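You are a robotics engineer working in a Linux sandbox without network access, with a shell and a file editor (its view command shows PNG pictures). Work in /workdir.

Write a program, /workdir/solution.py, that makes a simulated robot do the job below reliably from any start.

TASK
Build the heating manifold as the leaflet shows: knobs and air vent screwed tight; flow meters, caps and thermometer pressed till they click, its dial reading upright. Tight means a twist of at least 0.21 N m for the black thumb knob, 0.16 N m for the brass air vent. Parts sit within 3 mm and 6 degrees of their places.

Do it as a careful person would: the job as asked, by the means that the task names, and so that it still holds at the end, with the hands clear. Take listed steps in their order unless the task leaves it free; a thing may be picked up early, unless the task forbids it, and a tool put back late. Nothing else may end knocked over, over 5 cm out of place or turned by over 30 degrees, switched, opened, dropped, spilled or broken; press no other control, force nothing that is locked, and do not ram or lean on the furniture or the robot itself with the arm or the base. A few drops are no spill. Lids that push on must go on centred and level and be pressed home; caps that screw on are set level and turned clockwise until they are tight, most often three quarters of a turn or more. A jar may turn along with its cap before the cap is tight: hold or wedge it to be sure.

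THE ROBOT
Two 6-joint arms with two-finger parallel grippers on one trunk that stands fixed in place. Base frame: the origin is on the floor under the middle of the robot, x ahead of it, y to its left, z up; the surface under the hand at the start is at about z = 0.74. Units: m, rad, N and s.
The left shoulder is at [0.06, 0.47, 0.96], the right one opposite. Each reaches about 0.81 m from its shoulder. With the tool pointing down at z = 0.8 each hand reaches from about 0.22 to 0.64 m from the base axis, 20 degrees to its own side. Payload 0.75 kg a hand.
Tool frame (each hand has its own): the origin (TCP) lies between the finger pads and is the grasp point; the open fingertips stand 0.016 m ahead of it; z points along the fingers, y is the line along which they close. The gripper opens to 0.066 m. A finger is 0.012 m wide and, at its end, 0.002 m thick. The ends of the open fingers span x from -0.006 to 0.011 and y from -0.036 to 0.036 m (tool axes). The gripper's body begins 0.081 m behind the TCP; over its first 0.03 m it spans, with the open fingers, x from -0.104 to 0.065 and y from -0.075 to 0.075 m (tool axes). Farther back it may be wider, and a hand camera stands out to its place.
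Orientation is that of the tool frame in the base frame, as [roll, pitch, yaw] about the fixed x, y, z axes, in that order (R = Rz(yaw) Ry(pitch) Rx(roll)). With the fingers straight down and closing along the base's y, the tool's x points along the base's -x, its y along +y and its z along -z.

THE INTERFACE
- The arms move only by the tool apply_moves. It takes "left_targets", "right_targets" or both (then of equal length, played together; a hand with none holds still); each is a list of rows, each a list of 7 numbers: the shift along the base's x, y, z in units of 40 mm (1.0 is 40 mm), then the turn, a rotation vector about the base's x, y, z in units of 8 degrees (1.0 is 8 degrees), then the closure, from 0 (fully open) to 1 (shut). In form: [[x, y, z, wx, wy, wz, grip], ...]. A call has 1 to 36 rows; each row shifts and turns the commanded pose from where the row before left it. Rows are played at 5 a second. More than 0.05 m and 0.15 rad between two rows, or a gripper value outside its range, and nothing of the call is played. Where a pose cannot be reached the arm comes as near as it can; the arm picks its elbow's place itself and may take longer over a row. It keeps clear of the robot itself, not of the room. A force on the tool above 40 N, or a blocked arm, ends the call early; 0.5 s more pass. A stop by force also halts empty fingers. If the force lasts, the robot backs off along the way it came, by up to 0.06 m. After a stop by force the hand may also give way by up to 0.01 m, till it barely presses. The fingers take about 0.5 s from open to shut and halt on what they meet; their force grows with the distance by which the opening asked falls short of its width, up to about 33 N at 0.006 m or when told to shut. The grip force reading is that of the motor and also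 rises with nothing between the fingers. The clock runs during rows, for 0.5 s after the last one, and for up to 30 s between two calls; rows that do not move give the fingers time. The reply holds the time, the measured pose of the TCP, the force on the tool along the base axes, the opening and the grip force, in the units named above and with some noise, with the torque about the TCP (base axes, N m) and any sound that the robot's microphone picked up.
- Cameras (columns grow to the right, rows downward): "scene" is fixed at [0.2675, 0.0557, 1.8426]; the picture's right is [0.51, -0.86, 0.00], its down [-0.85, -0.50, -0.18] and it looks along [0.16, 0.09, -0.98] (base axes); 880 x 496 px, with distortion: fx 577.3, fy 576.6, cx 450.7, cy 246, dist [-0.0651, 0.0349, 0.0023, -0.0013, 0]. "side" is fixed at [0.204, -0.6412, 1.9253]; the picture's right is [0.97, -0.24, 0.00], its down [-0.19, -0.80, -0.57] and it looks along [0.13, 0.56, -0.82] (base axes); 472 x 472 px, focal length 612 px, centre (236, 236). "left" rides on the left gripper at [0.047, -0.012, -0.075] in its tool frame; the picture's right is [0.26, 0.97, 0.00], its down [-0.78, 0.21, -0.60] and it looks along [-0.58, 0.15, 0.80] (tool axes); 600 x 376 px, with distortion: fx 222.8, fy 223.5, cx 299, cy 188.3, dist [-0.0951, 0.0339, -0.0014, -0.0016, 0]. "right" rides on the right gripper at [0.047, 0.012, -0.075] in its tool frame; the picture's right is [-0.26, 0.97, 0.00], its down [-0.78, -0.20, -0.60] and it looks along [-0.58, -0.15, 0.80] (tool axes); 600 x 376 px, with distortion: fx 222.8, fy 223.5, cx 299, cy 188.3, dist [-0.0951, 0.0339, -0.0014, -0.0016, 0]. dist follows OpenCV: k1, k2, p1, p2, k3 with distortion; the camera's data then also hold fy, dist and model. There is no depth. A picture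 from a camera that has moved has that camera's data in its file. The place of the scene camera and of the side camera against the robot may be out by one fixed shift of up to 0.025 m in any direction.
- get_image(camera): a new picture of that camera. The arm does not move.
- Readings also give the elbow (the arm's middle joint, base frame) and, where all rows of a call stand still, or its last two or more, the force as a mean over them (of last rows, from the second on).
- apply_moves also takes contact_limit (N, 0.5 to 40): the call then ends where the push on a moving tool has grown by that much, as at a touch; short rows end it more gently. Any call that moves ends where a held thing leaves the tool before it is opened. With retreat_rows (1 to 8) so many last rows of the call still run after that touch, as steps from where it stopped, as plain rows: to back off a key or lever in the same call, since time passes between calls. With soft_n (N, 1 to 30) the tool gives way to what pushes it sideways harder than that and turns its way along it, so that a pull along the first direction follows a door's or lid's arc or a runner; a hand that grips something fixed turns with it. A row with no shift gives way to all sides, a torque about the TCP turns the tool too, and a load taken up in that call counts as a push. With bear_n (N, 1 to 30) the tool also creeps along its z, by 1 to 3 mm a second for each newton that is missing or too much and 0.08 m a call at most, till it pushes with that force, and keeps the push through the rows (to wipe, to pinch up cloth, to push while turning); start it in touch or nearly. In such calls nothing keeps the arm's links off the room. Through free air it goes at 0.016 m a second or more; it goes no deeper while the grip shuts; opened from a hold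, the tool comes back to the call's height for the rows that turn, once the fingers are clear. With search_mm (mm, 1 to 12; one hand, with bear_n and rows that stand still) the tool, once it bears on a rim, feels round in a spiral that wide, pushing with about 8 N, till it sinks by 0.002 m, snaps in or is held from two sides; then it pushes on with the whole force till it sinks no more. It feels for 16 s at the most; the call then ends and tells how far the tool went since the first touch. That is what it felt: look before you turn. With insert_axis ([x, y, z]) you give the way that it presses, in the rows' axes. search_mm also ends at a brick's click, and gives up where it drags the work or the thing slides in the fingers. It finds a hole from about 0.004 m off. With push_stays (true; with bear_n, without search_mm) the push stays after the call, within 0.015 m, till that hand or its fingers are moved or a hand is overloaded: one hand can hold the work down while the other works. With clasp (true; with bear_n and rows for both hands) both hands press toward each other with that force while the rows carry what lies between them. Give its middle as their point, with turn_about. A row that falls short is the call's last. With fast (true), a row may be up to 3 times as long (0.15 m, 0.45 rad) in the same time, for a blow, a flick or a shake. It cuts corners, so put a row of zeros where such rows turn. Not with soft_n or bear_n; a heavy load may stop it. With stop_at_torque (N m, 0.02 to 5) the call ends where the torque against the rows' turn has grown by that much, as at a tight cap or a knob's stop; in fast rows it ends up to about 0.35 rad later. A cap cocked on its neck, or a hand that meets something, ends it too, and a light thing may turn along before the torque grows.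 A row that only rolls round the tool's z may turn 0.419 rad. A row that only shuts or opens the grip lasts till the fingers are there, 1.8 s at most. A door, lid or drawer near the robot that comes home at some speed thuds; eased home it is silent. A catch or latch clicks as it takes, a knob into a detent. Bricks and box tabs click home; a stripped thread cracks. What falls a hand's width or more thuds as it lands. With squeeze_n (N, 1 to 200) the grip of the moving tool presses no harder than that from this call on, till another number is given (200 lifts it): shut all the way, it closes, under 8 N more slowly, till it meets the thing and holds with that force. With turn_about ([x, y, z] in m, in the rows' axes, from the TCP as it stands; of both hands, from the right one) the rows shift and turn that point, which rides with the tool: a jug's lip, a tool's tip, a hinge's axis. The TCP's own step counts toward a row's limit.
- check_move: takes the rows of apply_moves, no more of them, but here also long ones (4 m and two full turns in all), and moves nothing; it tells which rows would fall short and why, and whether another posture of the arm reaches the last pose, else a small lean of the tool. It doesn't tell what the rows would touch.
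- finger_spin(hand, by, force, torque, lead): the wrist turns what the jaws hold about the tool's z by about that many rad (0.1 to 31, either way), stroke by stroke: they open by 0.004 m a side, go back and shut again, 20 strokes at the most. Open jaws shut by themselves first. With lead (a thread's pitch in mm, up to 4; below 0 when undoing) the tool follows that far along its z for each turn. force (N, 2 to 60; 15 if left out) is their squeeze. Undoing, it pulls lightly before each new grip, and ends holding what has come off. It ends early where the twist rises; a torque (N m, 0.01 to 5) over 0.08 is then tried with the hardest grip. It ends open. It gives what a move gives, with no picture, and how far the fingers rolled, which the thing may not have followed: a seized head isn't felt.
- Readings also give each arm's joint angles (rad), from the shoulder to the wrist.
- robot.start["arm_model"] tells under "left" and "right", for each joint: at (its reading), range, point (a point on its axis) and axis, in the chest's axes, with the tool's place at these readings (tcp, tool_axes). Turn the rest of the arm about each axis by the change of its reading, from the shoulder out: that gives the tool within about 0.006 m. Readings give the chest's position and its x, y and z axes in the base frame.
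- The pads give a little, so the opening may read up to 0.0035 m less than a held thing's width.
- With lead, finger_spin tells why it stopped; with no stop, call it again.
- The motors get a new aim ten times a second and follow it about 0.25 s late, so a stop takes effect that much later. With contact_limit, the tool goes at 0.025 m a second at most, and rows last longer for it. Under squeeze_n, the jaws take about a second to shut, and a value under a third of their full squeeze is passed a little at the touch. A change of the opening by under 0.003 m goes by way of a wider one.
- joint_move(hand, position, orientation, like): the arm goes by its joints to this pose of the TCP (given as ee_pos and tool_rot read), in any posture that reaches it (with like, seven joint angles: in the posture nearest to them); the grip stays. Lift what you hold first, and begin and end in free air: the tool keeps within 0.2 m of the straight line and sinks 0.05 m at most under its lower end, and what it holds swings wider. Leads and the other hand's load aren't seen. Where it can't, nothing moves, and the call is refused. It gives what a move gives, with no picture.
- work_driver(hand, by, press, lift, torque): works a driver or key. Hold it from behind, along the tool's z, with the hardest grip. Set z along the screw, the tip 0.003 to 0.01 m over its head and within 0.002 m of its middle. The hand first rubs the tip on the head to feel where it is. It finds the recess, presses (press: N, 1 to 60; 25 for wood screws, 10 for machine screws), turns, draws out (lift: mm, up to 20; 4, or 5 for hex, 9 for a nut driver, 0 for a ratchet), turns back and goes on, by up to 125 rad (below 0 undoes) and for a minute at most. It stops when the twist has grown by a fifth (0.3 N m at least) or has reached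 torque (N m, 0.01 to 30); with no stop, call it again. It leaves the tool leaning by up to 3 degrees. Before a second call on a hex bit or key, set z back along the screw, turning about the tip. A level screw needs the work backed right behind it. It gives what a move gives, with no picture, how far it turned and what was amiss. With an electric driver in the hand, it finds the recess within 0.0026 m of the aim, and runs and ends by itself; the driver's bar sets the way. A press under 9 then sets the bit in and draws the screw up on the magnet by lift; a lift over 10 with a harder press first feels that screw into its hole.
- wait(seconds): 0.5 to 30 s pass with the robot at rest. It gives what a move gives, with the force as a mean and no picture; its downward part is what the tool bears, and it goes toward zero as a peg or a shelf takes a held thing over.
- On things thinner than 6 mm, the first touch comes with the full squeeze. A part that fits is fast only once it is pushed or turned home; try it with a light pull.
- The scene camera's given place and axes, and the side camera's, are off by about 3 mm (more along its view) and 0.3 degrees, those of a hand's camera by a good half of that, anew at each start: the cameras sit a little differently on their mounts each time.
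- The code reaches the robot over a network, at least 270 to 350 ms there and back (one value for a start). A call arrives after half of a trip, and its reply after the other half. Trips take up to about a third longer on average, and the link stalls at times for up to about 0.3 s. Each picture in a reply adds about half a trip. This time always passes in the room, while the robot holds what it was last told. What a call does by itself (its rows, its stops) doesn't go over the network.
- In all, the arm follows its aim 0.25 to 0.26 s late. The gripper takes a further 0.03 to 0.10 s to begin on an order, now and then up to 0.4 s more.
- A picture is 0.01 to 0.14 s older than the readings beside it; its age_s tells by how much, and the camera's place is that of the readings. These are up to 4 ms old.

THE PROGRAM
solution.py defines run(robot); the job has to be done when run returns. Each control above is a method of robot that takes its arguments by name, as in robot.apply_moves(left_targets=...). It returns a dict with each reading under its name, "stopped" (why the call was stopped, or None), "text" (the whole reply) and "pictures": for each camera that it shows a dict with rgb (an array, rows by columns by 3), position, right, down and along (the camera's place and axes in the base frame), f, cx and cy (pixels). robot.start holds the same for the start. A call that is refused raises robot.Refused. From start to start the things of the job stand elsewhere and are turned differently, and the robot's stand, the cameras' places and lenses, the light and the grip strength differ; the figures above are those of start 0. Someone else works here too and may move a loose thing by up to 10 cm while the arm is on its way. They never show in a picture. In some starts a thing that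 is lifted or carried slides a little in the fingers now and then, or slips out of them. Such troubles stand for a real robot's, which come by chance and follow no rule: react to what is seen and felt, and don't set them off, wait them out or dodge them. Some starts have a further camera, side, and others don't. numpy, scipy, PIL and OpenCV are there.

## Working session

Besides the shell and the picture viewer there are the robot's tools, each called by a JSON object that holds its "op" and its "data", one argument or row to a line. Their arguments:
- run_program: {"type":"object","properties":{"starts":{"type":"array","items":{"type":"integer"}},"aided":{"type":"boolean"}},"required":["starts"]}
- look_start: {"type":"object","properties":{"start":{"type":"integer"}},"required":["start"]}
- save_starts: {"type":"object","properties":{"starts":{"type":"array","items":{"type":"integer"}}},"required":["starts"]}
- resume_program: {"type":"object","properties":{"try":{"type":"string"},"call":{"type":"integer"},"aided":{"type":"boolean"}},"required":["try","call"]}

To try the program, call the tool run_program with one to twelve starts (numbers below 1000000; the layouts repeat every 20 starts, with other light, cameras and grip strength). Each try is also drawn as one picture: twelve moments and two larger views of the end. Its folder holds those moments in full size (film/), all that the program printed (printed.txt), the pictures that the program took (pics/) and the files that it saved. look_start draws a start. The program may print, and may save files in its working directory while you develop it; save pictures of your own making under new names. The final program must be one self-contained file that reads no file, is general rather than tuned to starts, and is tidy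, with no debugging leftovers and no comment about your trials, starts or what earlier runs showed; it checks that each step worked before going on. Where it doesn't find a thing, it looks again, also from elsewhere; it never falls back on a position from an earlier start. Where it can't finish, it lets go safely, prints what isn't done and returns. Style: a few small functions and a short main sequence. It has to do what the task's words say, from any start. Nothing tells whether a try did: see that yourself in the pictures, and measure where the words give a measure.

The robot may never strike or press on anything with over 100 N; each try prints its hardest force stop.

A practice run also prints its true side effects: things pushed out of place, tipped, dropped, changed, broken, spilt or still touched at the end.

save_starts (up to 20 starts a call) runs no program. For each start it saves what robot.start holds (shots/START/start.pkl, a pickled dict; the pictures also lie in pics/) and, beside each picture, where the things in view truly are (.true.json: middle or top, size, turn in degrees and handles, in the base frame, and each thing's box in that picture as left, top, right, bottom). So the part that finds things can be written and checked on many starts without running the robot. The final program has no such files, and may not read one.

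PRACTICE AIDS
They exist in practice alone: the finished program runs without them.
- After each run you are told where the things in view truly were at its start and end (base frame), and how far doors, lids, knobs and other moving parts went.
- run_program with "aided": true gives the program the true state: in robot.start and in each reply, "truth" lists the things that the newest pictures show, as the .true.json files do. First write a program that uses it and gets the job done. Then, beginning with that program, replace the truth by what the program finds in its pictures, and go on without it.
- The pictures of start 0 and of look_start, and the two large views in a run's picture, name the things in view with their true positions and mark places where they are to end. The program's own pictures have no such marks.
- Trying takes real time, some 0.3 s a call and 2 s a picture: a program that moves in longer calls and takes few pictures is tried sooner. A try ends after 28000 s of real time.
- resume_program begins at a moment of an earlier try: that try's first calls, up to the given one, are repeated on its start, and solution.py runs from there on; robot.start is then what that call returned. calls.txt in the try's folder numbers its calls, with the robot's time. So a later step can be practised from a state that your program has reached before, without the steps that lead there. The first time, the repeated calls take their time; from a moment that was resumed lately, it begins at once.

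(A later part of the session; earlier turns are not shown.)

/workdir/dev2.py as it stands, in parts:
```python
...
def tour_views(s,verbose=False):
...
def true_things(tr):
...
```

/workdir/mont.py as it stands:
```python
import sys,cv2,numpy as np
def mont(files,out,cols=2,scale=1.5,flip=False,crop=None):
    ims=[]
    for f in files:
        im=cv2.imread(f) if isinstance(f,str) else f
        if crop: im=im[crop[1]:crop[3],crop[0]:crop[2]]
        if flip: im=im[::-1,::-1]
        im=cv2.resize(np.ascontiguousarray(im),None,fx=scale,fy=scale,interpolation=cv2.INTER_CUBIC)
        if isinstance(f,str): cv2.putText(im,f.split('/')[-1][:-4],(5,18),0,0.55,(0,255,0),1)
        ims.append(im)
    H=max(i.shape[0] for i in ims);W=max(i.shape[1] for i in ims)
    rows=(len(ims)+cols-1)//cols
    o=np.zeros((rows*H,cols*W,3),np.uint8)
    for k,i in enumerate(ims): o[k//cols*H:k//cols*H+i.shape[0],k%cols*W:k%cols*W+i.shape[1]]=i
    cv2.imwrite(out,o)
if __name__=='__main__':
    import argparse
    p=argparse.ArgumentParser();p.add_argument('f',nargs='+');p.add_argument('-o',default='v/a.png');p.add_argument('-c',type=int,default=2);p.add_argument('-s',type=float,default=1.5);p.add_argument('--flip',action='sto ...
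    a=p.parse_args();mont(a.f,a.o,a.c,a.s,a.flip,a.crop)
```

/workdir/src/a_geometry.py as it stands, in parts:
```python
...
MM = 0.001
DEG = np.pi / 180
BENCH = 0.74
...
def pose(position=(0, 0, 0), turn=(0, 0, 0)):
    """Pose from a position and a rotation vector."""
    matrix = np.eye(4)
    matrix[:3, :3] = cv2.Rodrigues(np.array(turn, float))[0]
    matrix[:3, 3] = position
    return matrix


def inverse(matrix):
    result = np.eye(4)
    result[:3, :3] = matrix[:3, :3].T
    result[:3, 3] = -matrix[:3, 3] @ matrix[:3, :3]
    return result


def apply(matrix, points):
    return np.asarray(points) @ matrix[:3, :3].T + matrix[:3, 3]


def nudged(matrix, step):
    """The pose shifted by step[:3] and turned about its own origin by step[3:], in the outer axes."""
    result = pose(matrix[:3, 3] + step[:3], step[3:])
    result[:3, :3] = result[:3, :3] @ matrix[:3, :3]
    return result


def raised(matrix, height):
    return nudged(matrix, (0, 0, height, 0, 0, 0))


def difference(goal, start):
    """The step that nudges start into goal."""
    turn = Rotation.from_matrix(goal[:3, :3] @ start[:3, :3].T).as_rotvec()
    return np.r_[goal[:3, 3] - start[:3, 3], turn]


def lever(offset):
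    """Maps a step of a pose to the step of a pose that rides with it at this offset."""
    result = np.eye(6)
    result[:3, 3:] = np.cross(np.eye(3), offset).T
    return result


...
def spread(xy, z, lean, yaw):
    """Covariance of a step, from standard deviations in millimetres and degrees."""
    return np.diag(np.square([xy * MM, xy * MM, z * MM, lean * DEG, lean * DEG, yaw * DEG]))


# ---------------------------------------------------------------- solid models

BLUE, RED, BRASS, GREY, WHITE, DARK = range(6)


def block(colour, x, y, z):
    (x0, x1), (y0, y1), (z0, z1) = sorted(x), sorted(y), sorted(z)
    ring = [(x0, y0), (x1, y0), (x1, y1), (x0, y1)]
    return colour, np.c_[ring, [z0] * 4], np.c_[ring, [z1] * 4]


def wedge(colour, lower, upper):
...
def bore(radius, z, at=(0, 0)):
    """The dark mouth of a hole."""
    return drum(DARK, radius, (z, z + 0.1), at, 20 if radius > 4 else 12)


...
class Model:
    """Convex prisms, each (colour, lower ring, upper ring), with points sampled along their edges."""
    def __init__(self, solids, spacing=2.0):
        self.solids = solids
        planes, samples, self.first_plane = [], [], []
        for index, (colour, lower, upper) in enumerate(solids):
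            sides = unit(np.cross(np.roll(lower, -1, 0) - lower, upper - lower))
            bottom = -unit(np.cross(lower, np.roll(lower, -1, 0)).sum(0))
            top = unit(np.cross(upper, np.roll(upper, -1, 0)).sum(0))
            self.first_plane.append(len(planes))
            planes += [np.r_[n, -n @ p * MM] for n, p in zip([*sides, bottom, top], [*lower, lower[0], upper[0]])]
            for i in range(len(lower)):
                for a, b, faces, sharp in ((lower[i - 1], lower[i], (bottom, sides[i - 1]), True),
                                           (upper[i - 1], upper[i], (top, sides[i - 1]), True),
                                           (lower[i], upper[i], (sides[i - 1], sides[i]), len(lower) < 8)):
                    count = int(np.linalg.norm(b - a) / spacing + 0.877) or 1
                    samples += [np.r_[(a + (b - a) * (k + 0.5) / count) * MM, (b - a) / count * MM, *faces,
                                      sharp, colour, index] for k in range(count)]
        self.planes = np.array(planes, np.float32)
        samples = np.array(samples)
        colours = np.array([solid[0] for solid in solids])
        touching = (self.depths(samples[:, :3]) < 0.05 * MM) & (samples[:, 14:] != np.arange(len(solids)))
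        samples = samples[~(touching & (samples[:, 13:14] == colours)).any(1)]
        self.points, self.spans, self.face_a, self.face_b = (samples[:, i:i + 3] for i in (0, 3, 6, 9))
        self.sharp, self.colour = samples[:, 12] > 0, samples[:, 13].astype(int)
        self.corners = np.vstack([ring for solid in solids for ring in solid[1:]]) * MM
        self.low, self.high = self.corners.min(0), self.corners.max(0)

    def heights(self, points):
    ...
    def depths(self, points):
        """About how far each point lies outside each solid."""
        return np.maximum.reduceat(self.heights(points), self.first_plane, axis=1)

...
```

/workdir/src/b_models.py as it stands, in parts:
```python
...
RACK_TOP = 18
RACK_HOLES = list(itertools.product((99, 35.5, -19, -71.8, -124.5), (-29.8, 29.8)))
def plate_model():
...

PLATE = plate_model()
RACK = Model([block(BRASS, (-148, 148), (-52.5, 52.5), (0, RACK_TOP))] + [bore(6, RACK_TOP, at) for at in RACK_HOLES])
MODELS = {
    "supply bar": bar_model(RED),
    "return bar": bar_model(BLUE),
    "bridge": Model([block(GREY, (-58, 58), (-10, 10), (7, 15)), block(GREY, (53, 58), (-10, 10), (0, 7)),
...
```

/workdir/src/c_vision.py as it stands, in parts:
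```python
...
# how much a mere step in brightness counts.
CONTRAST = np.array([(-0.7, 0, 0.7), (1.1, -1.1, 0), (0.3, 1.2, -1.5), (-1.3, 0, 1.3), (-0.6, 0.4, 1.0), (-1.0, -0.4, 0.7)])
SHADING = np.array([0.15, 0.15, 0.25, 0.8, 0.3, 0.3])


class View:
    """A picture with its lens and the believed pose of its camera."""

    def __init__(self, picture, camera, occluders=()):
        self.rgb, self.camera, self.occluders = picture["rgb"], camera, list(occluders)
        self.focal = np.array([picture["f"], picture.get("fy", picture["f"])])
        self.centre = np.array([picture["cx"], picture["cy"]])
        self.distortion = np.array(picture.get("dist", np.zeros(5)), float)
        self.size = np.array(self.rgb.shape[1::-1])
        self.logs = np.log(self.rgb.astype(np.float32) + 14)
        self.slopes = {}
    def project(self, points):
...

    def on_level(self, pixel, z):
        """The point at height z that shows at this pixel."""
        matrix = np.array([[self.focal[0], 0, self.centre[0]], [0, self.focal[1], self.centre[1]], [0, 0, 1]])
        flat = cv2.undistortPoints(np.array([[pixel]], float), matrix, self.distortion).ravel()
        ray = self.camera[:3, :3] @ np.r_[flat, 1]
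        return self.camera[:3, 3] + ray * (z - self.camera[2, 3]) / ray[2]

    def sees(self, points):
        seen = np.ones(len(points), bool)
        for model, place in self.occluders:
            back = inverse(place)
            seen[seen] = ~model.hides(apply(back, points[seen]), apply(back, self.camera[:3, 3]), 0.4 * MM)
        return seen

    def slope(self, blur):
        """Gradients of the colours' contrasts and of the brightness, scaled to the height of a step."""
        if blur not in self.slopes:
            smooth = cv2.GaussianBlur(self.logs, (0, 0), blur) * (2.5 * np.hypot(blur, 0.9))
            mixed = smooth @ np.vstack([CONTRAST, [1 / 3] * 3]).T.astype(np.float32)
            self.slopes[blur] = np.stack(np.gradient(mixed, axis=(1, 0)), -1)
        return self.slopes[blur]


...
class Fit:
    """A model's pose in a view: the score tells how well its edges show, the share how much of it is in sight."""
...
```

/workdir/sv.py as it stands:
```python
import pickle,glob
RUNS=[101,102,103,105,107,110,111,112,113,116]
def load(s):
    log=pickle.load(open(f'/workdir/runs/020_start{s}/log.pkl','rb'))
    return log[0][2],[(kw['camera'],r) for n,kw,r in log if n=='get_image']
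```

View /workdir/v/a.png

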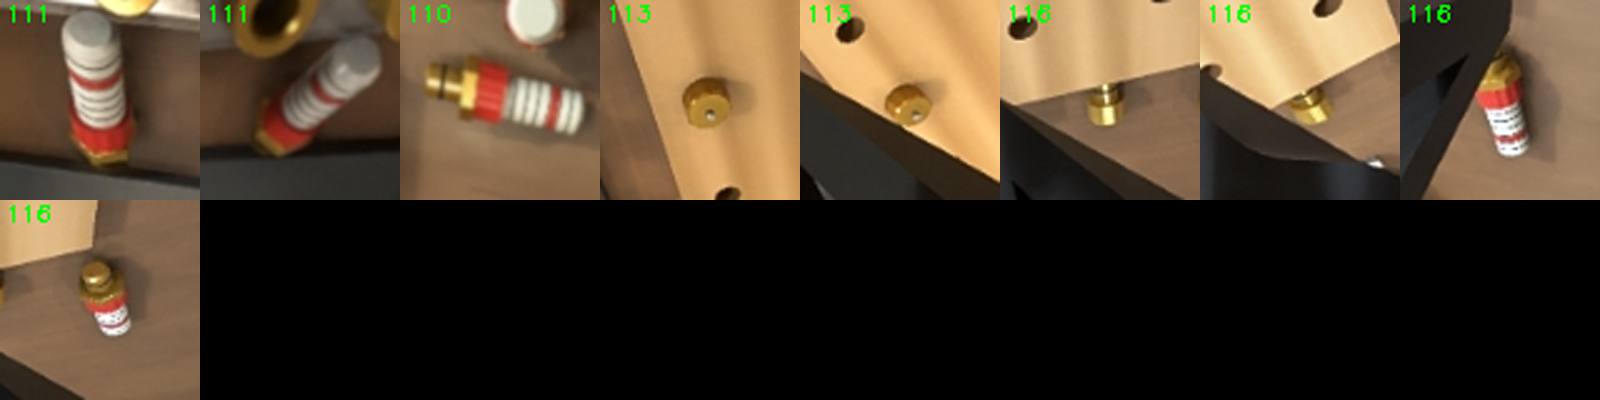

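```bash
cd /workdir; python3 - <<'E'
import re
p='src/a_geometry.py';s=open(p).read()
s=s.replace('''    return np.diag(np.square([xy * MM, xy * MM, z * MM, lean * DEG, lean * DEG, yaw * DEG]))
''','''    return np.diag(np.square([xy * MM, xy * MM, z * MM, lean * DEG, lean * DEG, yaw * DEG]))


def wobble(place, pivot, xy, z, lean, spin):
    """Like spread, but the turns are about the pose's own axes, through a pivot given in its frame."""
    carry = np.eye(6)
    carry[3:, 3:] = place[:3, :3]
    carry = lever(-place[:3, :3] @ pivot) @ carry
    return carry @ spread(xy, z, lean, spin) @ carry.T


def ramp(values, low, high):
    return np.clip((values - low) / (high - low), 0, 1)
''')
s=s.replace("BLUE, RED, BRASS, GREY, WHITE, DARK = range(6)","BLUE, RED, BRASS, GREY, WHITE, DARK, WOOD, NOTHING = range(8)")
s=s.replace('''        self.low, self.high = self.corners.min(0), self.corners.max(0)
''','''        self.middle = (self.corners.min(0) + self.corners.max(0)) / 2
        self.core = np.vstack([0.6 * ring + 0.2 * (solid[1] + solid[2]).mean(0) for solid in solids for ring in solid[1:]]) * MM

    def paint(self, shape, project, place, below=np.inf):
        """A picture of the solids' colours, the highest drawn last."""
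        canvas = np.full(shape, NOTHING, np.uint8)
        solids = [(colour, apply(place, np.vstack(rings) * MM)) for colour, *rings in self.solids]
        for colour, corners in sorted(solids, key=lambda solid: solid[1][:, 2].max()):
            if corners[:, 2].min() < below:
                cv2.fillConvexPoly(canvas, cv2.convexHull((project(corners) * 16).astype(np.int32)), colour, shift=4)
        return canvas
''')
open(p,'w').write(s)
p='src/b_models.py';s=open(p).read()
s=s.replace('''PLATE = plate_model()
RACK = Model([block(BRASS, (-148, 148), (-52.5, 52.5), (0, RACK_TOP))] + [bore(6, RACK_TOP, at) for at in RACK_HOLES])
MODELS = {
''','''PLATE = plate_model()
MODELS = {
    "plate": PLATE,
    "rack": Model([block(WOOD, (-148, 148), (-52.5, 52.5), (0, RACK_TOP))] + [bore(6, RACK_TOP, at) for at in RACK_HOLES]),
''')
open(p,'w').write(s)
p='src/c_vision.py';s=open(p).read()
s=s.replace('''CONTRAST = np.array([(-0.7, 0, 0.7), (1.1, -1.1, 0), (0.3, 1.2, -1.5), (-1.3, 0, 1.3), (-0.6, 0.4, 1.0), (-1.0, -0.4, 0.7)])
SHADING = np.array([0.15, 0.15, 0.25, 0.8, 0.3, 0.3])
''','''CONTRAST = np.array([(-0.7, 0, 0.7), (1.1, -1.1, 0), (0.3, 1.2, -1.5), (-1.3, 0, 1.3), (-0.6, 0.4, 1.0),
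                     (-1.0, -0.4, 0.7), (0.8, 0.8, -0.6)])
SHADING = np.array([0.15, 0.15, 0.25, 0.8, 0.3, 0.3, 0.3])
''')
s=s.replace('''    def on_level(self, pixel, z):
        """The point at height z that shows at this pixel."""
        matrix = np.array([[self.focal[0], 0, self.centre[0]], [0, self.focal[1], self.centre[1]], [0, 0, 1]])
        flat = cv2.undistortPoints(np.array([[pixel]], float), matrix, self.distortion).ravel()
        ray = self.camera[:3, :3] @ np.r_[flat, 1]
        return self.camera[:3, 3] + ray * (z - self.camera[2, 3]) / ray[2]

    def sees(self, points):
        seen = np.ones(len(points), bool)
''','''    def sees(self, points):
        pixels = self.project(points)
        seen = ((pixels > 3) & (pixels < self.size - 4)).all(1)
''')
s=s.replace('''    def slope(self, blur):''','''    def sharpness(self, points):
        """How well a level patch at each point shows."""
        sight = self.camera[:3, 3] - points
        return self.sees(points) * (self.focal[0] * MM * sight[:, 2] / (sight * sight).sum(1)) ** 2

    @functools.cached_property
    def materials(self):
        """How much each pixel looks like each of the colours, judged against the bench's brown."""
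        points = level(0)[::4, ::4].reshape(-1, 3)
        column, row = self.project(points[self.sees(points)]).astype(int).T
        samples = self.logs[row, column]
        warmth = samples[:, 0] - samples[:, 2]
        bench = np.median(samples[warmth >= np.median(warmth)], axis=0)
        red, green, blue = cv2.split(self.logs - bench)
        cold, light = blue - red, (red + green + blue) / 3
        is_blue = ramp(cold, 0.55, 0.8)
        pale = ramp(cold, 0.15, 0.32) * (1 - is_blue)
        bright = ramp(light, 0.08, 0.3)
        return np.dstack([is_blue, ramp(red - 1.3 * green + 0.3 * blue, 0.15, 0.32),
                          ramp(1.8 * green - 0.8 * red - blue, 0.06, 0.2), pale * bright, pale * bright,
                          pale * (1 - bright), ramp(light, 0.1, 0.3) * ramp(-cold, -0.1, 0.02)])

    def slope(self, blur):''')
s=s.replace('''

class View:''','''
CELL = 2 * MM
GRID = np.stack(np.meshgrid(np.arange(0.12, 0.82, CELL), np.arange(-0.46, 0.66, CELL), indexing="ij"), -1)


def level(height):
    """The grid's points at so many millimetres above the bench."""
    return np.dstack([GRID, np.full(GRID.shape[:2], BENCH + height * MM)])


class View:''')
open(p,'w').write(s)
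E
cat > src/e_world.py <<'E'


# ---------------------------------------------------------------- finding things

# For each kind: the ways it may rest, each as its lean in degrees and the height at which it shows best.
RESTS = {
    "plate": [(0, 14)], "rack": [(0, 18.5)], "supply bar": [(0, 31)], "return bar": [(0, 31)],
    "bridge": [(0, 15.5)], "knob": [(0, 15)], "vent": [(0, 42), (90, 15)],
    "flow meter": [(0, 48), (95, 12), (55, 25)], "insert": [(0, 18), (76, 12)], "cap": [(0, 25), (90, 15)],
    "thermometer": [(0, 33.6), (61, 18)],
}
ROUND = ("knob", "vent", "flow meter", "insert", "cap", "thermometer")


class Thing:
    """Something on the bench, with its pose and how surely it was seen there."""

    def __init__(self, kind, place):
        self.kind, self.place, self.model, self.score = kind, place, MODELS[kind], 0.0

    @property
    def middle(self):
        return apply(self.place, self.model.middle)

    @property
    def upright(self):
        return self.place[2, 2] > np.cos(12 * DEG)

    def clashes(self, other):
        def inside(a, b):
            return (b.model.depths(apply(inverse(b.place) @ a.place, a.model.core)) < 0).any()
        return np.linalg.norm(self.middle - other.middle) < 0.3 and (inside(self, other) or inside(other, self))

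    def colours_in(self, view, place):
        """How well the picture's colours agree with the model's."""
        canvas = self.model.paint(view.rgb.shape[:2], view.project, place)
        shares = [view.materials[canvas == colour, colour] for colour in range(NOTHING)]
        return np.mean([share.mean() for share in shares if len(share) > 3] or [0])

    def examine(self, views, doubt):
        """Fits the model in the views that show it best; each one narrows down the pose for the next."""
        core = apply(self.place, self.model.core[::7])
        worth = np.array([view.sharpness(core).mean() * view.sees(core).mean() ** 2 for view in views])
        noise, marks = spread(1.5, 1.5, 0.4, 0.3), []
        for index in np.argsort(-worth)[:4]:
            if worth[index] < 0.12 * worth.max() + 1e-3:
                break
            fit = Fit(views[index], self.model, self.place, doubt + noise)
            marks.append((fit.score, self.colours_in(views[index], fit.place), np.sqrt(worth[index])))
            if fit.score > 0.35:
                self.place = nudged(self.place, doubt @ np.linalg.solve(doubt + noise, difference(fit.place, self.place)))
                weight = fit.information @ np.linalg.inv(np.eye(6) + noise @ fit.information)
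                doubt = doubt @ np.linalg.inv(np.eye(6) + weight @ doubt)
        if marks:
            marks = np.array(marks)
            self.edges, self.colours = np.average(marks[:, :2], 0, marks[:, 2])
            self.marks = marks
            self.score = np.sqrt(self.edges * self.colours)
        return self


def resting(model, lean, yaw):
    """The pose of a model that rests on the plane z = 0 with its middle over the origin."""
    place = pose(turn=(0, 0, yaw)) @ pose(turn=(0, lean * DEG, 0))
    place[:3, 3] = -np.r_[apply(place, model.middle)[:2], apply(place, model.corners)[:, 2].min()]
    return place


def layer(views, height):
    """The colours that show at this height over the bench, as a mean over the views."""
    points, total, weights = level(height), 0, 1e-4
    coarse = points[2::5, 2::5]
    for view in views:
        weight = view.sharpness(coarse.reshape(-1, 3)).reshape(coarse.shape[:2]).astype(np.float32)
        weight = cv2.resize(cv2.erode(weight, None), points.shape[1::-1])[..., None]
        total = total + weight * cv2.remap(view.materials, view.project(points).astype(np.float32), None, cv2.INTER_LINEAR)
        weights = weights + weight
    return total / weights


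def likeness(colours, model, place, height):
    """For each cell, how much the colours round it look like the model, cut off at this height."""
    half = int(np.abs(apply(place, model.corners)[:, :2]).max() / CELL) + 5
    canvas = model.paint((2 * half + 1,) * 2, lambda points: points[:, 1::-1] / CELL + half, place, height * MM)
    inside = (canvas != NOTHING).astype(np.uint8)
    ring = cv2.dilate(inside, None, iterations=4) - cv2.dilate(inside, None)
    weights = np.sqrt(np.bincount(canvas.ravel(), minlength=NOTHING)[:NOTHING])
    weights /= weights.sum()
    return sum(weights[c] * cv2.filter2D(colours[..., c], -1, (canvas == c) / (canvas == c).sum() - 0.8 * ring / ring.sum())
               for c in np.flatnonzero(weights))


def proposals(views, kind, lean, height):
    """Things of this kind that may rest on the bench, the likeliest first."""
    model, colours = MODELS[kind], layer(views, height)
    size = np.ptp(model.corners, axis=0).max()
    count = 1 if kind in ROUND and lean in (0, 180) else int(12 + 240 * size)
    places = [resting(model, lean, yaw) for yaw in np.arange(count) * 2 * np.pi / count]
    best, which = np.zeros(GRID.shape[:2], np.float32), np.zeros(GRID.shape[:2], int)
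    for index, place in enumerate(places):
        score = likeness(colours, model, place, height if count == 1 else np.inf)
        which[score > best], best = index, np.maximum(best, score)
    peaks = np.argwhere((best > 0.12) & (best == cv2.dilate(best, None, iterations=4)))
    for i, j in peaks[np.argsort(-best[tuple(peaks.T)])]:
        thing = Thing(kind, pose((*GRID[i, j], BENCH)) @ places[which[i, j]])
        thing.like = best[i, j]
        yield thing
E
sed -i 's/^def paint.*$/def _paint(canvas,project,model,place):/' dev2.py
cat > /tmp/a.py <<'E'
exec(open('dev2.py').read())
from mont import mont
ims=[]
for s in(103,110):
    vs,PL,tr=tour_views(s)
    for views in(vs[:1],vs):
      for h in(18,45):
        t=time.time();c=layer(views,h);print(time.time()-t)
        col=np.array([(255,0,0),(0,0,255),(0,200,255),(255,255,255),(0,0,0),(0,110,0),(30,60,110)],float)
        ims.append(np.clip(c@col,0,255).astype(np.uint8)[::-1,::-1])
mont(ims,'v/a.png',2,1.3)
E
python3 - < /tmp/a.py
```

```text
0.04683732986450195
0.018713712692260742
0.45887064933776855
0.25512146949768066
0.03763151168823242
0.018556833267211914
0.4327824115753174
0.25049281120300293
```

View /workdir/v/a.png

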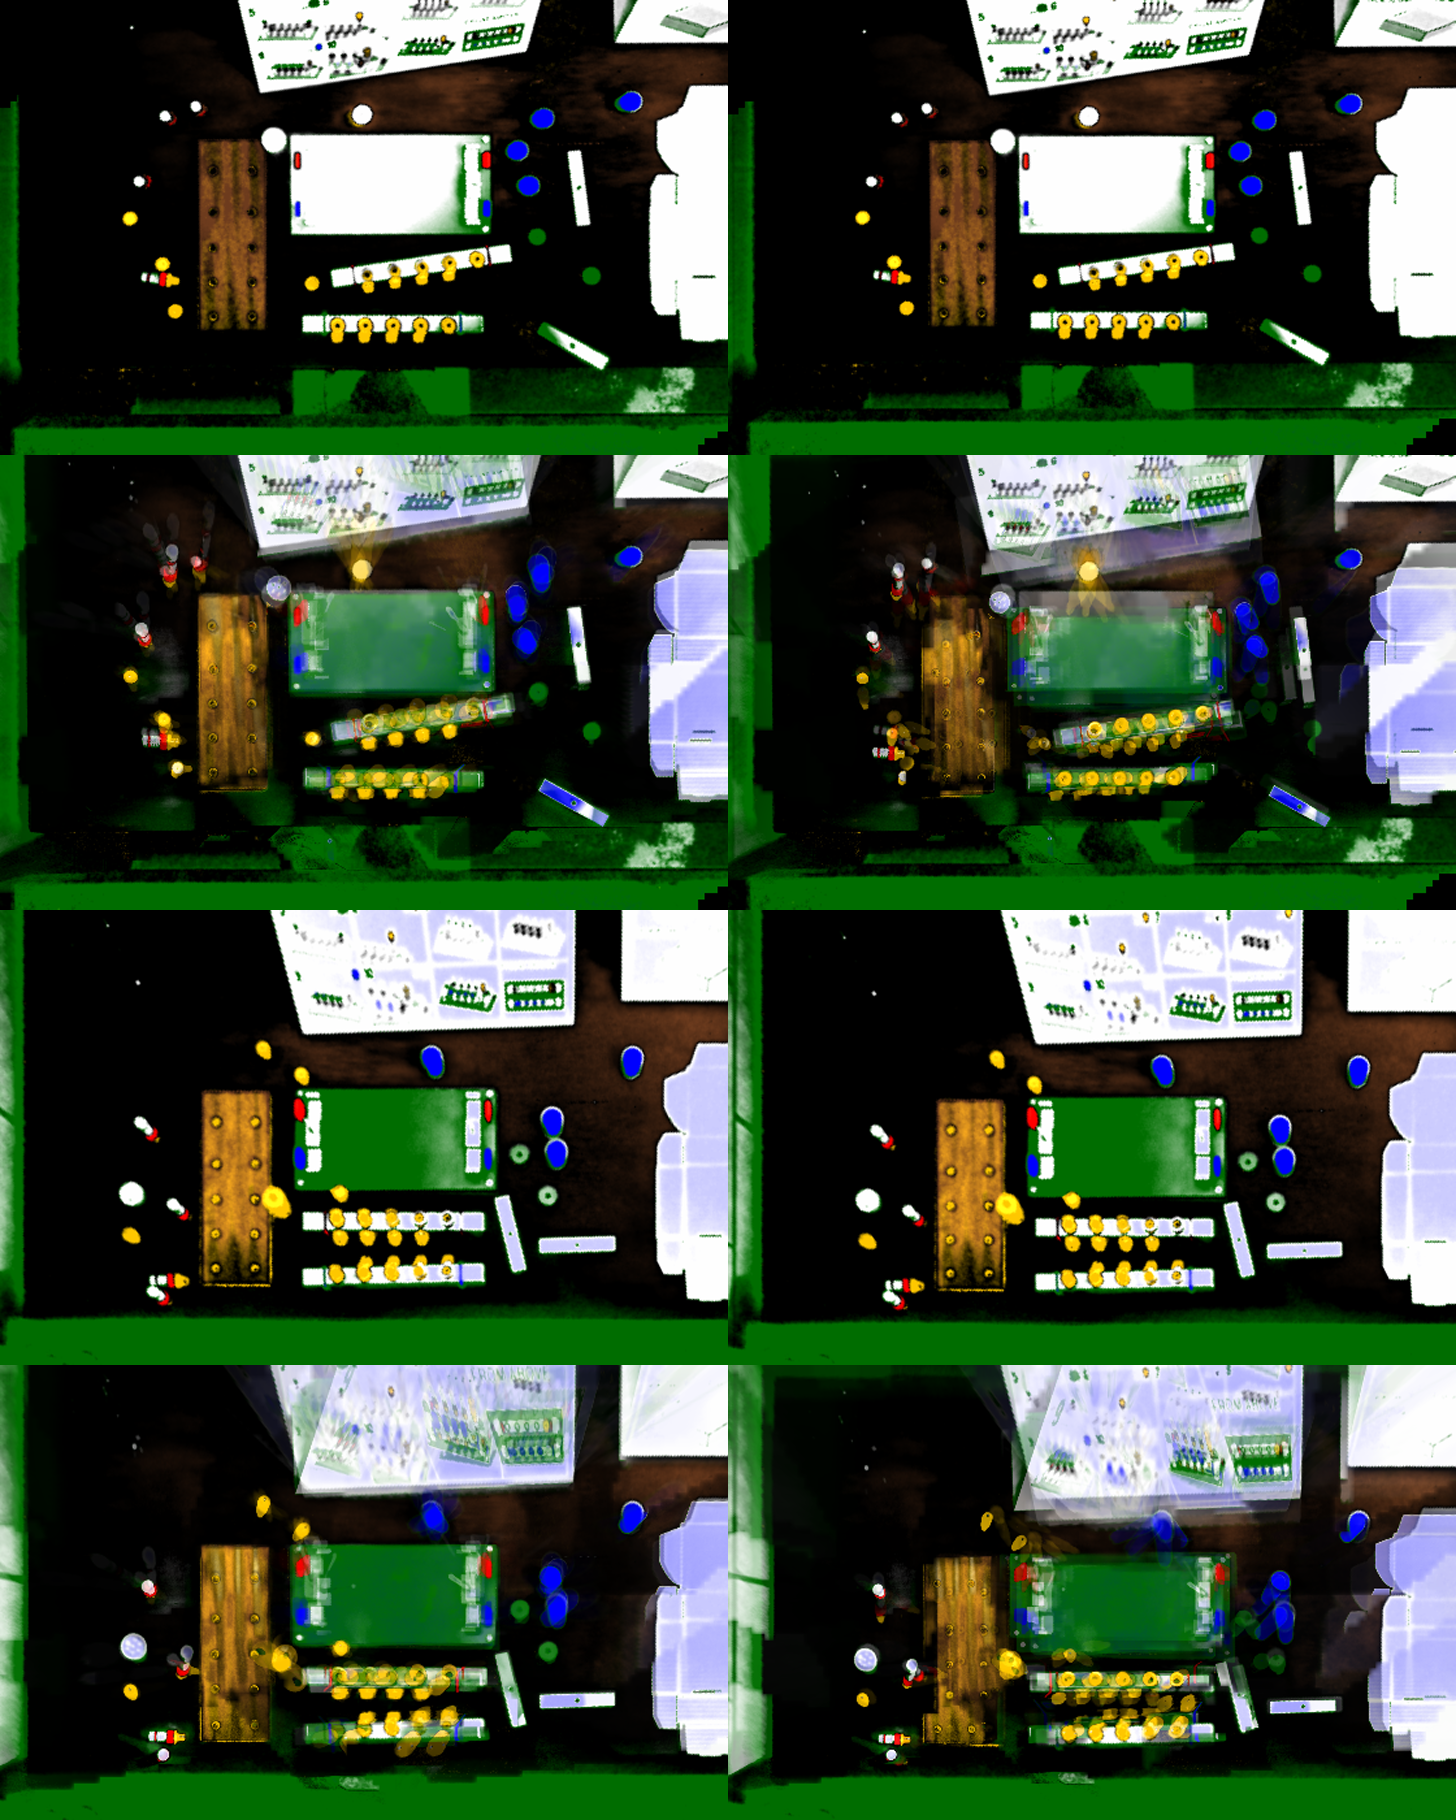

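```bash
cd /workdir; python3 - <<'E'
p='src/c_vision.py';s=open(p).read()
a=s.index("        is_blue = ramp(cold");b=s.index("    def slope(self")
s=s[:a]+'''        is_blue = ramp(cold, 0.5, 0.75) * ramp(-red, -0.35, -0.15)
        pale, bright = ramp(cold, 0.12, 0.3) * (1 - is_blue), ramp(light, 0.05, 0.35)
        return np.dstack([is_blue, ramp(red - 1.3 * green + 0.3 * blue, 0.12, 0.28),
                          ramp(1.8 * green - 0.8 * red - blue, 0.1, 0.24), pale * (0.7 + 0.3 * bright),
                          pale * (0.3 + 0.7 * bright), pale * (1 - 0.6 * bright),
                          ramp(light, 0.1, 0.3) * ramp(-cold, -0.1, 0.02)])

'''+s[b:]
open(p,'w').write(s)
E
cat >> src/e_world.py <<'E'


def support(things, point):
    """How high the things reach at this place on the bench."""
    column = np.c_[np.tile(point[:2], (60, 1)), BENCH + np.arange(60) * 2 * MM]
    inside = [(thing.model.depths(apply(inverse(thing.place), column)) < 1e-4).any(1) for thing in things]
    return column[np.any(inside + [column[:, 2] == BENCH], axis=0), 2].max() - BENCH


def candidates(views, kind, count, known):
    """The likeliest things of this kind beside the known ones, each examined."""
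    bases = [thing for thing in known if thing.kind in ("plate", "rack")]
    for lean, height in RESTS[kind]:
        free = (thing for thing in proposals(views, kind, lean, height)
                if not any(thing.clashes(other) for other in known if other not in bases))
        for thing in itertools.islice(free, count + 4):
            lift = support(bases, thing.middle) * (kind in ROUND or kind == "bridge")
            thing.place = raised(thing.place, 0.6 * lift)
            doubt = wobble(thing.place, thing.model.middle, 3.5, 6 if lift else 2 if lean else 0.3, 8 if lean else 0.3,
                           0 if kind in ROUND else 2.5)
            thing.lean = lean
            yield thing.examine(views, doubt)


def find(views, wanted, known):
    """As many of the wanted kinds as the views show, beside the known things."""
    found = []
    for stage in (("plate", "rack"), ("supply bar", "return bar"), ("bridge",) + ROUND):
        seen = [thing for kind in stage if kind in wanted for thing in candidates(views, kind, wanted.count(kind), known + found)]
        LOG.extend(seen)
        for thing in sorted(seen, key=lambda thing: -thing.score):
            missing = wanted.count(thing.kind) - sum(other.kind == thing.kind for other in found)
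            if thing.score > 0.35 and missing and not any(thing.clashes(other) for other in found if other.kind not in ("plate", "rack")):
                found.append(thing)
    return found
LOG=[]
E
cat > t_find.py <<'E'
exec(open('dev2.py').read())
import sys
WANT=['plate','rack','supply bar','return bar','vent','thermometer']+['bridge','knob']*2+['flow meter','insert','cap']*4
for s in map(int,sys.argv[1:]):
    vs,PL,tr=tour_views(s);t=time.time();LOG.clear();F=find(vs,WANT,[])
    off=np.r_[PL[:2,3]-[.476 if PL[0,3]<.505 else .526,.0505],0]
    print('start',s,len(F),'of',len(WANT),'%.0f s'%(time.time()-t))
    TT=true_things(tr);err=[]
    for k,T,tilt,c in TT:
        c=c+off
        d=min((np.linalg.norm((f.middle-c)[:2]) for f in F if f.kind==k),default=1)*1000;err.append(d)
        if d>6: print('  MISSED',k,c.round(3),tilt,'%.0f'%d)
    print('  err',np.round(err).astype(int))
    fmt=lambda f:'%s%s %.2f(%.2f %.2f %.2f)'%(f.kind[:6],'/%d'%f.lean if f.lean else '',f.score,f.like,f.edges,f.colours)
    print('  low ok:',*[fmt(f) for f in sorted(F,key=lambda f:f.score)[:4]])
    R=sorted([f for f in LOG if f not in F and f.score],key=lambda f:-f.score)
    print('  free rej:',*[fmt(f)+str(f.middle[:2].round(2)) for f in R if not any(f.clashes(o) for o in F if o.kind not in('plate','rack'))][:3])
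    M=[]
    for o in F:
        r=[f for f in R if f.clashes(o) and (f.kind!=o.kind or abs(f.place[2,2]-o.place[2,2])>.3) and o.kind not in('plate','rack')]
        if r: M.append((o.score-r[0].score,fmt(o)+' vs '+fmt(r[0])))
    print('  rivals:',*[m[1] for m in sorted(M)[:3]],sep=' | ')
    pickle.dump([(f.kind,f.place,f.score) for f in F],open(f'v/found{s}.pkl','wb'))
E
(python3 t_find.py 101 102 103 105 107 > /tmp/o1 2>&1 &  python3 t_find.py 110 111 112 113 116 > /tmp/o2 2>&1; wait); cat /tmp/o1 /tmp/o2
```

```text
start 101 22 of 22 56 s
  MISSED supply bar [0.36  0.001 0.762] 0 8
  MISSED return bar [0.215 0.034 0.762] 0 6
  MISSED flow meter [0.21  0.257 0.769] 0 198
  err [  8   6   1   2   1   5   2   1   3   2 198   1   2   4   2   4]
  low ok: flow m/55 0.36(0.38 0.28 0.47) return 0.47(0.37 0.62 0.36) insert 0.51(0.87 0.56 0.47) supply 0.55(0.36 0.62 0.48)
  free rej: bridge 0.61(0.50 0.46 0.80)[ 0.75 -0.31] bridge 0.56(0.47 0.38 0.81)[ 0.24 -0.47] bridge 0.55(0.48 0.47 0.65)[ 0.7  -0.36]
  rivals: | return 0.47(0.37 0.62 0.36) vs supply 0.45(0.32 0.60 0.34) | insert/76 0.57(0.61 0.45 0.71) vs rack 0.52(0.43 0.53 0.50) | vent 0.60(0.67 0.61 0.59) vs insert/76 0.54(0.65 0.30 0.95)
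start 102 22 of 22 49 s
  MISSED supply bar [0.318 0.038 0.762] 0 8
  MISSED return bar [0.238 0.061 0.762] 0 8
  MISSED flow meter [0.396 0.23  0.769] 0 63
  err [ 8  8  1  1  1  4  1  5  1  1  4  3  2  1 63  1]
  low ok: flow m/55 0.35(0.37 0.27 0.46) flow m/55 0.39(0.39 0.31 0.48) supply 0.46(0.42 0.59 0.35) return 0.52(0.49 0.59 0.47)
  free rej: bridge 0.59(0.50 0.44 0.79)[ 0.74 -0.29] bridge 0.58(0.48 0.45 0.76)[ 0.69 -0.41] rack 0.55(0.36 0.75 0.41)[0.39 0.31]
  rivals: | insert/76 0.60(0.63 0.52 0.69) vs insert 0.59(0.94 0.75 0.46) | flow m/55 0.39(0.39 0.31 0.48) vs insert 0.37(0.20 0.36 0.37) | supply 0.46(0.42 0.59 0.35) vs return 0.44(0.37 0.56 0.34)
start 103 22 of 22 54 s
  MISSED supply bar [0.41  0.012 0.762] 0 7
  MISSED return bar [0.322 0.056 0.762] 0 7
  MISSED bridge [ 0.284 -0.224  0.747] 0 245
  err [  7   7 245   1   3   4   1   4   2   2   3   4   3   4   3   1]
  low ok: vent 0.50(0.34 0.58 0.43) supply 0.51(0.45 0.60 0.43) return 0.51(0.43 0.65 0.40) flow m 0.53(0.33 0.58 0.48)
  free rej: bridge 0.59(0.49 0.45 0.78)[0.74 0.26] bridge 0.47(0.48 0.33 0.66)[ 0.48 -0.35] thermo/61 0.45(0.42 0.42 0.49)[ 0.52 -0.35]
  rivals: | return 0.51(0.43 0.65 0.40) vs supply 0.46(0.36 0.63 0.34) | supply 0.51(0.45 0.60 0.43) vs return 0.46(0.40 0.57 0.36) | flow m 0.53(0.33 0.58 0.48) vs rack 0.47(0.31 0.55 0.40)
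start 105 22 of 22 49 s
  MISSED supply bar [0.342 0.047 0.762] 0 8
  MISSED return bar [ 0.248 -0.027  0.762] 0 7
  MISSED bridge [ 0.233 -0.256  0.747] 0 292
  err [  8   7   0 292   1   1   2   0   2   1   1   1   2   1   3   2]
  low ok: supply 0.48(0.42 0.59 0.39) return 0.49(0.45 0.61 0.39) insert 0.52(0.77 0.55 0.48) insert 0.52(0.81 0.55 0.49)
  free rej: bridge 0.58(0.46 0.44 0.77)[ 0.7  -0.43] bridge 0.50(0.47 0.38 0.66)[ 0.43 -0.37] knob 0.49(0.50 0.26 0.94)[ 0.16 -0.33]
  rivals: | supply 0.48(0.42 0.59 0.39) vs return 0.48(0.37 0.58 0.40) | insert 0.52(0.81 0.55 0.49) vs insert/76 0.52(0.65 0.36 0.75) | insert 0.58(0.83 0.58 0.58) vs insert/76 0.57(0.58 0.43 0.76)
start 107 22 of 22 54 s
  MISSED supply bar [0.366 0.006 0.762] 0 7
  MISSED return bar [ 0.263 -0.02   0.762] 0 9
  MISSED knob [ 0.276 -0.198  0.749] 0 402
  MISSED flow meter [0.233 0.206 0.769] 0 216
  err [  7   9   0   0   1   5   5   2   1 402 216   1   1   0   1   2]
  low ok: flow m/55 0.37(0.37 0.31 0.44) knob 0.41(0.44 0.18 0.98) insert/76 0.51(0.56 0.43 0.59) return 0.52(0.48 0.62 0.44)
  free rej: bridge 0.66(0.49 0.47 0.92)[ 0.77 -0.32] bridge 0.58(0.47 0.45 0.76)[ 0.74 -0.09] bridge 0.56(0.49 0.43 0.74)[ 0.44 -0.38]
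  rivals: | insert/76 0.56(0.64 0.44 0.73) vs insert 0.54(0.81 0.66 0.44) | insert/76 0.51(0.56 0.43 0.59) vs insert 0.48(0.75 0.57 0.40) | return 0.52(0.48 0.62 0.44) vs supply 0.47(0.41 0.61 0.36)
start 110 21 of 22 49 s
  MISSED supply bar [0.337 0.051 0.762] 0 8
  MISSED return bar [0.255 0.052 0.762] 0 7
  MISSED flow meter [0.221 0.408 0.769] 0 29
  err [ 8  7  1  2  1  1  5  5  1  1  2  2 29  0  1  1]
  low ok: insert/76 0.45(0.58 0.33 0.62) return 0.46(0.46 0.56 0.39) insert/76 0.51(0.65 0.35 0.73) supply 0.53(0.47 0.62 0.45)
  free rej: bridge 0.54(0.49 0.43 0.67)[ 0.69 -0.36] bridge 0.52(0.50 0.35 0.79)[ 0.23 -0.46] bridge 0.48(0.49 0.33 0.68)[ 0.6  -0.46]
  rivals: | insert/76 0.45(0.58 0.33 0.62) vs insert 0.43(0.79 0.49 0.39) | insert/76 0.51(0.65 0.35 0.73) vs insert 0.48(0.80 0.50 0.47) | supply 0.53(0.47 0.62 0.45) vs return 0.49(0.41 0.61 0.39)
start 111 21 of 22 47 s
  MISSED supply bar [0.34  0.047 0.762] 0 7
  MISSED return bar [ 0.255 -0.     0.762] 0 9
  MISSED insert [0.264 0.179 0.754] 0 247
  err [  7   9   1   1   3   2 247   3   2   1   1   2   3   2   2   3]
  low ok: flow m/95 0.41(0.31 0.30 0.55) return 0.45(0.43 0.52 0.39) supply 0.48(0.41 0.61 0.38) insert 0.55(0.60 0.54 0.56)
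  free rej: bridge 0.59(0.49 0.52 0.66)[ 0.71 -0.36] insert 0.54(0.87 0.57 0.51)[0.26 0.18] bridge 0.52(0.49 0.32 0.83)[ 0.34 -0.37]
  rivals: | supply 0.48(0.41 0.61 0.38) vs return 0.47(0.37 0.60 0.37) | insert/76 0.62(0.68 0.39 0.98) vs vent 0.60(0.71 0.59 0.60) | insert 0.55(0.60 0.54 0.56) vs insert/76 0.52(0.43 0.46 0.59)
start 112 22 of 22 53 s
  MISSED supply bar [0.371 0.056 0.762] 0 8
  MISSED return bar [0.257 0.052 0.762] 0 9
  MISSED insert [0.61  0.115 0.754] 0 6
  MISSED flow meter [0.239 0.223 0.769] 0 242
  err [  8   9   2   2   2   2   6   1   2   2   1   2   0   1 242   3]
  low ok: flow m/55 0.40(0.40 0.31 0.50) flow m/55 0.46(0.39 0.37 0.58) return 0.47(0.45 0.57 0.39) supply 0.49(0.43 0.61 0.40)
  free rej: bridge 0.61(0.49 0.41 0.91)[ 0.77 -0.3 ] bridge 0.61(0.47 0.45 0.82)[ 0.75 -0.23] bridge 0.48(0.55 0.34 0.68)[ 0.63 -0.46]
  rivals: | flow m/55 0.40(0.40 0.31 0.50) vs flow m/95 0.44(0.36 0.32 0.61) | return 0.47(0.45 0.57 0.39) vs supply 0.43(0.38 0.56 0.34) | flow m/55 0.46(0.39 0.37 0.58) vs insert/76 0.42(0.26 0.36 0.49)
start 113 22 of 22 54 s
  MISSED supply bar [0.375 0.079 0.762] 0 7
  MISSED return bar [0.292 0.058 0.762] 0 8
  err [7 8 1 1 4 2 2 1 1 0 1 0 3 1 4 2]
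  low ok: flow m/55 0.45(0.35 0.41 0.49) supply 0.53(0.44 0.65 0.43) return 0.53(0.43 0.66 0.43) insert 0.57(0.65 0.60 0.54)
  free rej: bridge 0.65(0.47 0.47 0.89)[ 0.75 -0.25] bridge 0.54(0.47 0.41 0.71)[ 0.75 -0.36] bridge 0.51(0.47 0.34 0.75)[ 0.37 -0.36]
  rivals: | return 0.53(0.43 0.66 0.43) vs supply 0.51(0.38 0.64 0.41) | insert 0.57(0.65 0.60 0.54) vs insert/76 0.55(0.42 0.47 0.64) | insert/76 0.63(0.60 0.49 0.80) vs insert 0.59(0.82 0.68 0.50)
start 116 22 of 22 54 s
  MISSED supply bar [0.322 0.032 0.762] 0 7
  MISSED return bar [0.231 0.07  0.762] 0 8
  err [7 8 1 0 1 5 1 4 2 0 4 1 3 0 4 2]
  low ok: return 0.47(0.43 0.62 0.36) supply 0.53(0.45 0.63 0.45) insert/76 0.59(0.61 0.44 0.78) flow m 0.59(0.46 0.61 0.57)
  free rej: bridge 0.57(0.50 0.41 0.79)[ 0.73 -0.3 ] bridge 0.55(0.48 0.45 0.66)[ 0.68 -0.35] bridge 0.53(0.48 0.35 0.81)[ 0.22 -0.45]
  rivals: | supply 0.53(0.45 0.63 0.45) vs return 0.52(0.40 0.61 0.45) | insert/76 0.59(0.61 0.44 0.78) vs insert 0.56(0.81 0.65 0.49) | return 0.47(0.43 0.62 0.36) vs supply 0.42(0.37 0.61 0.29)
```

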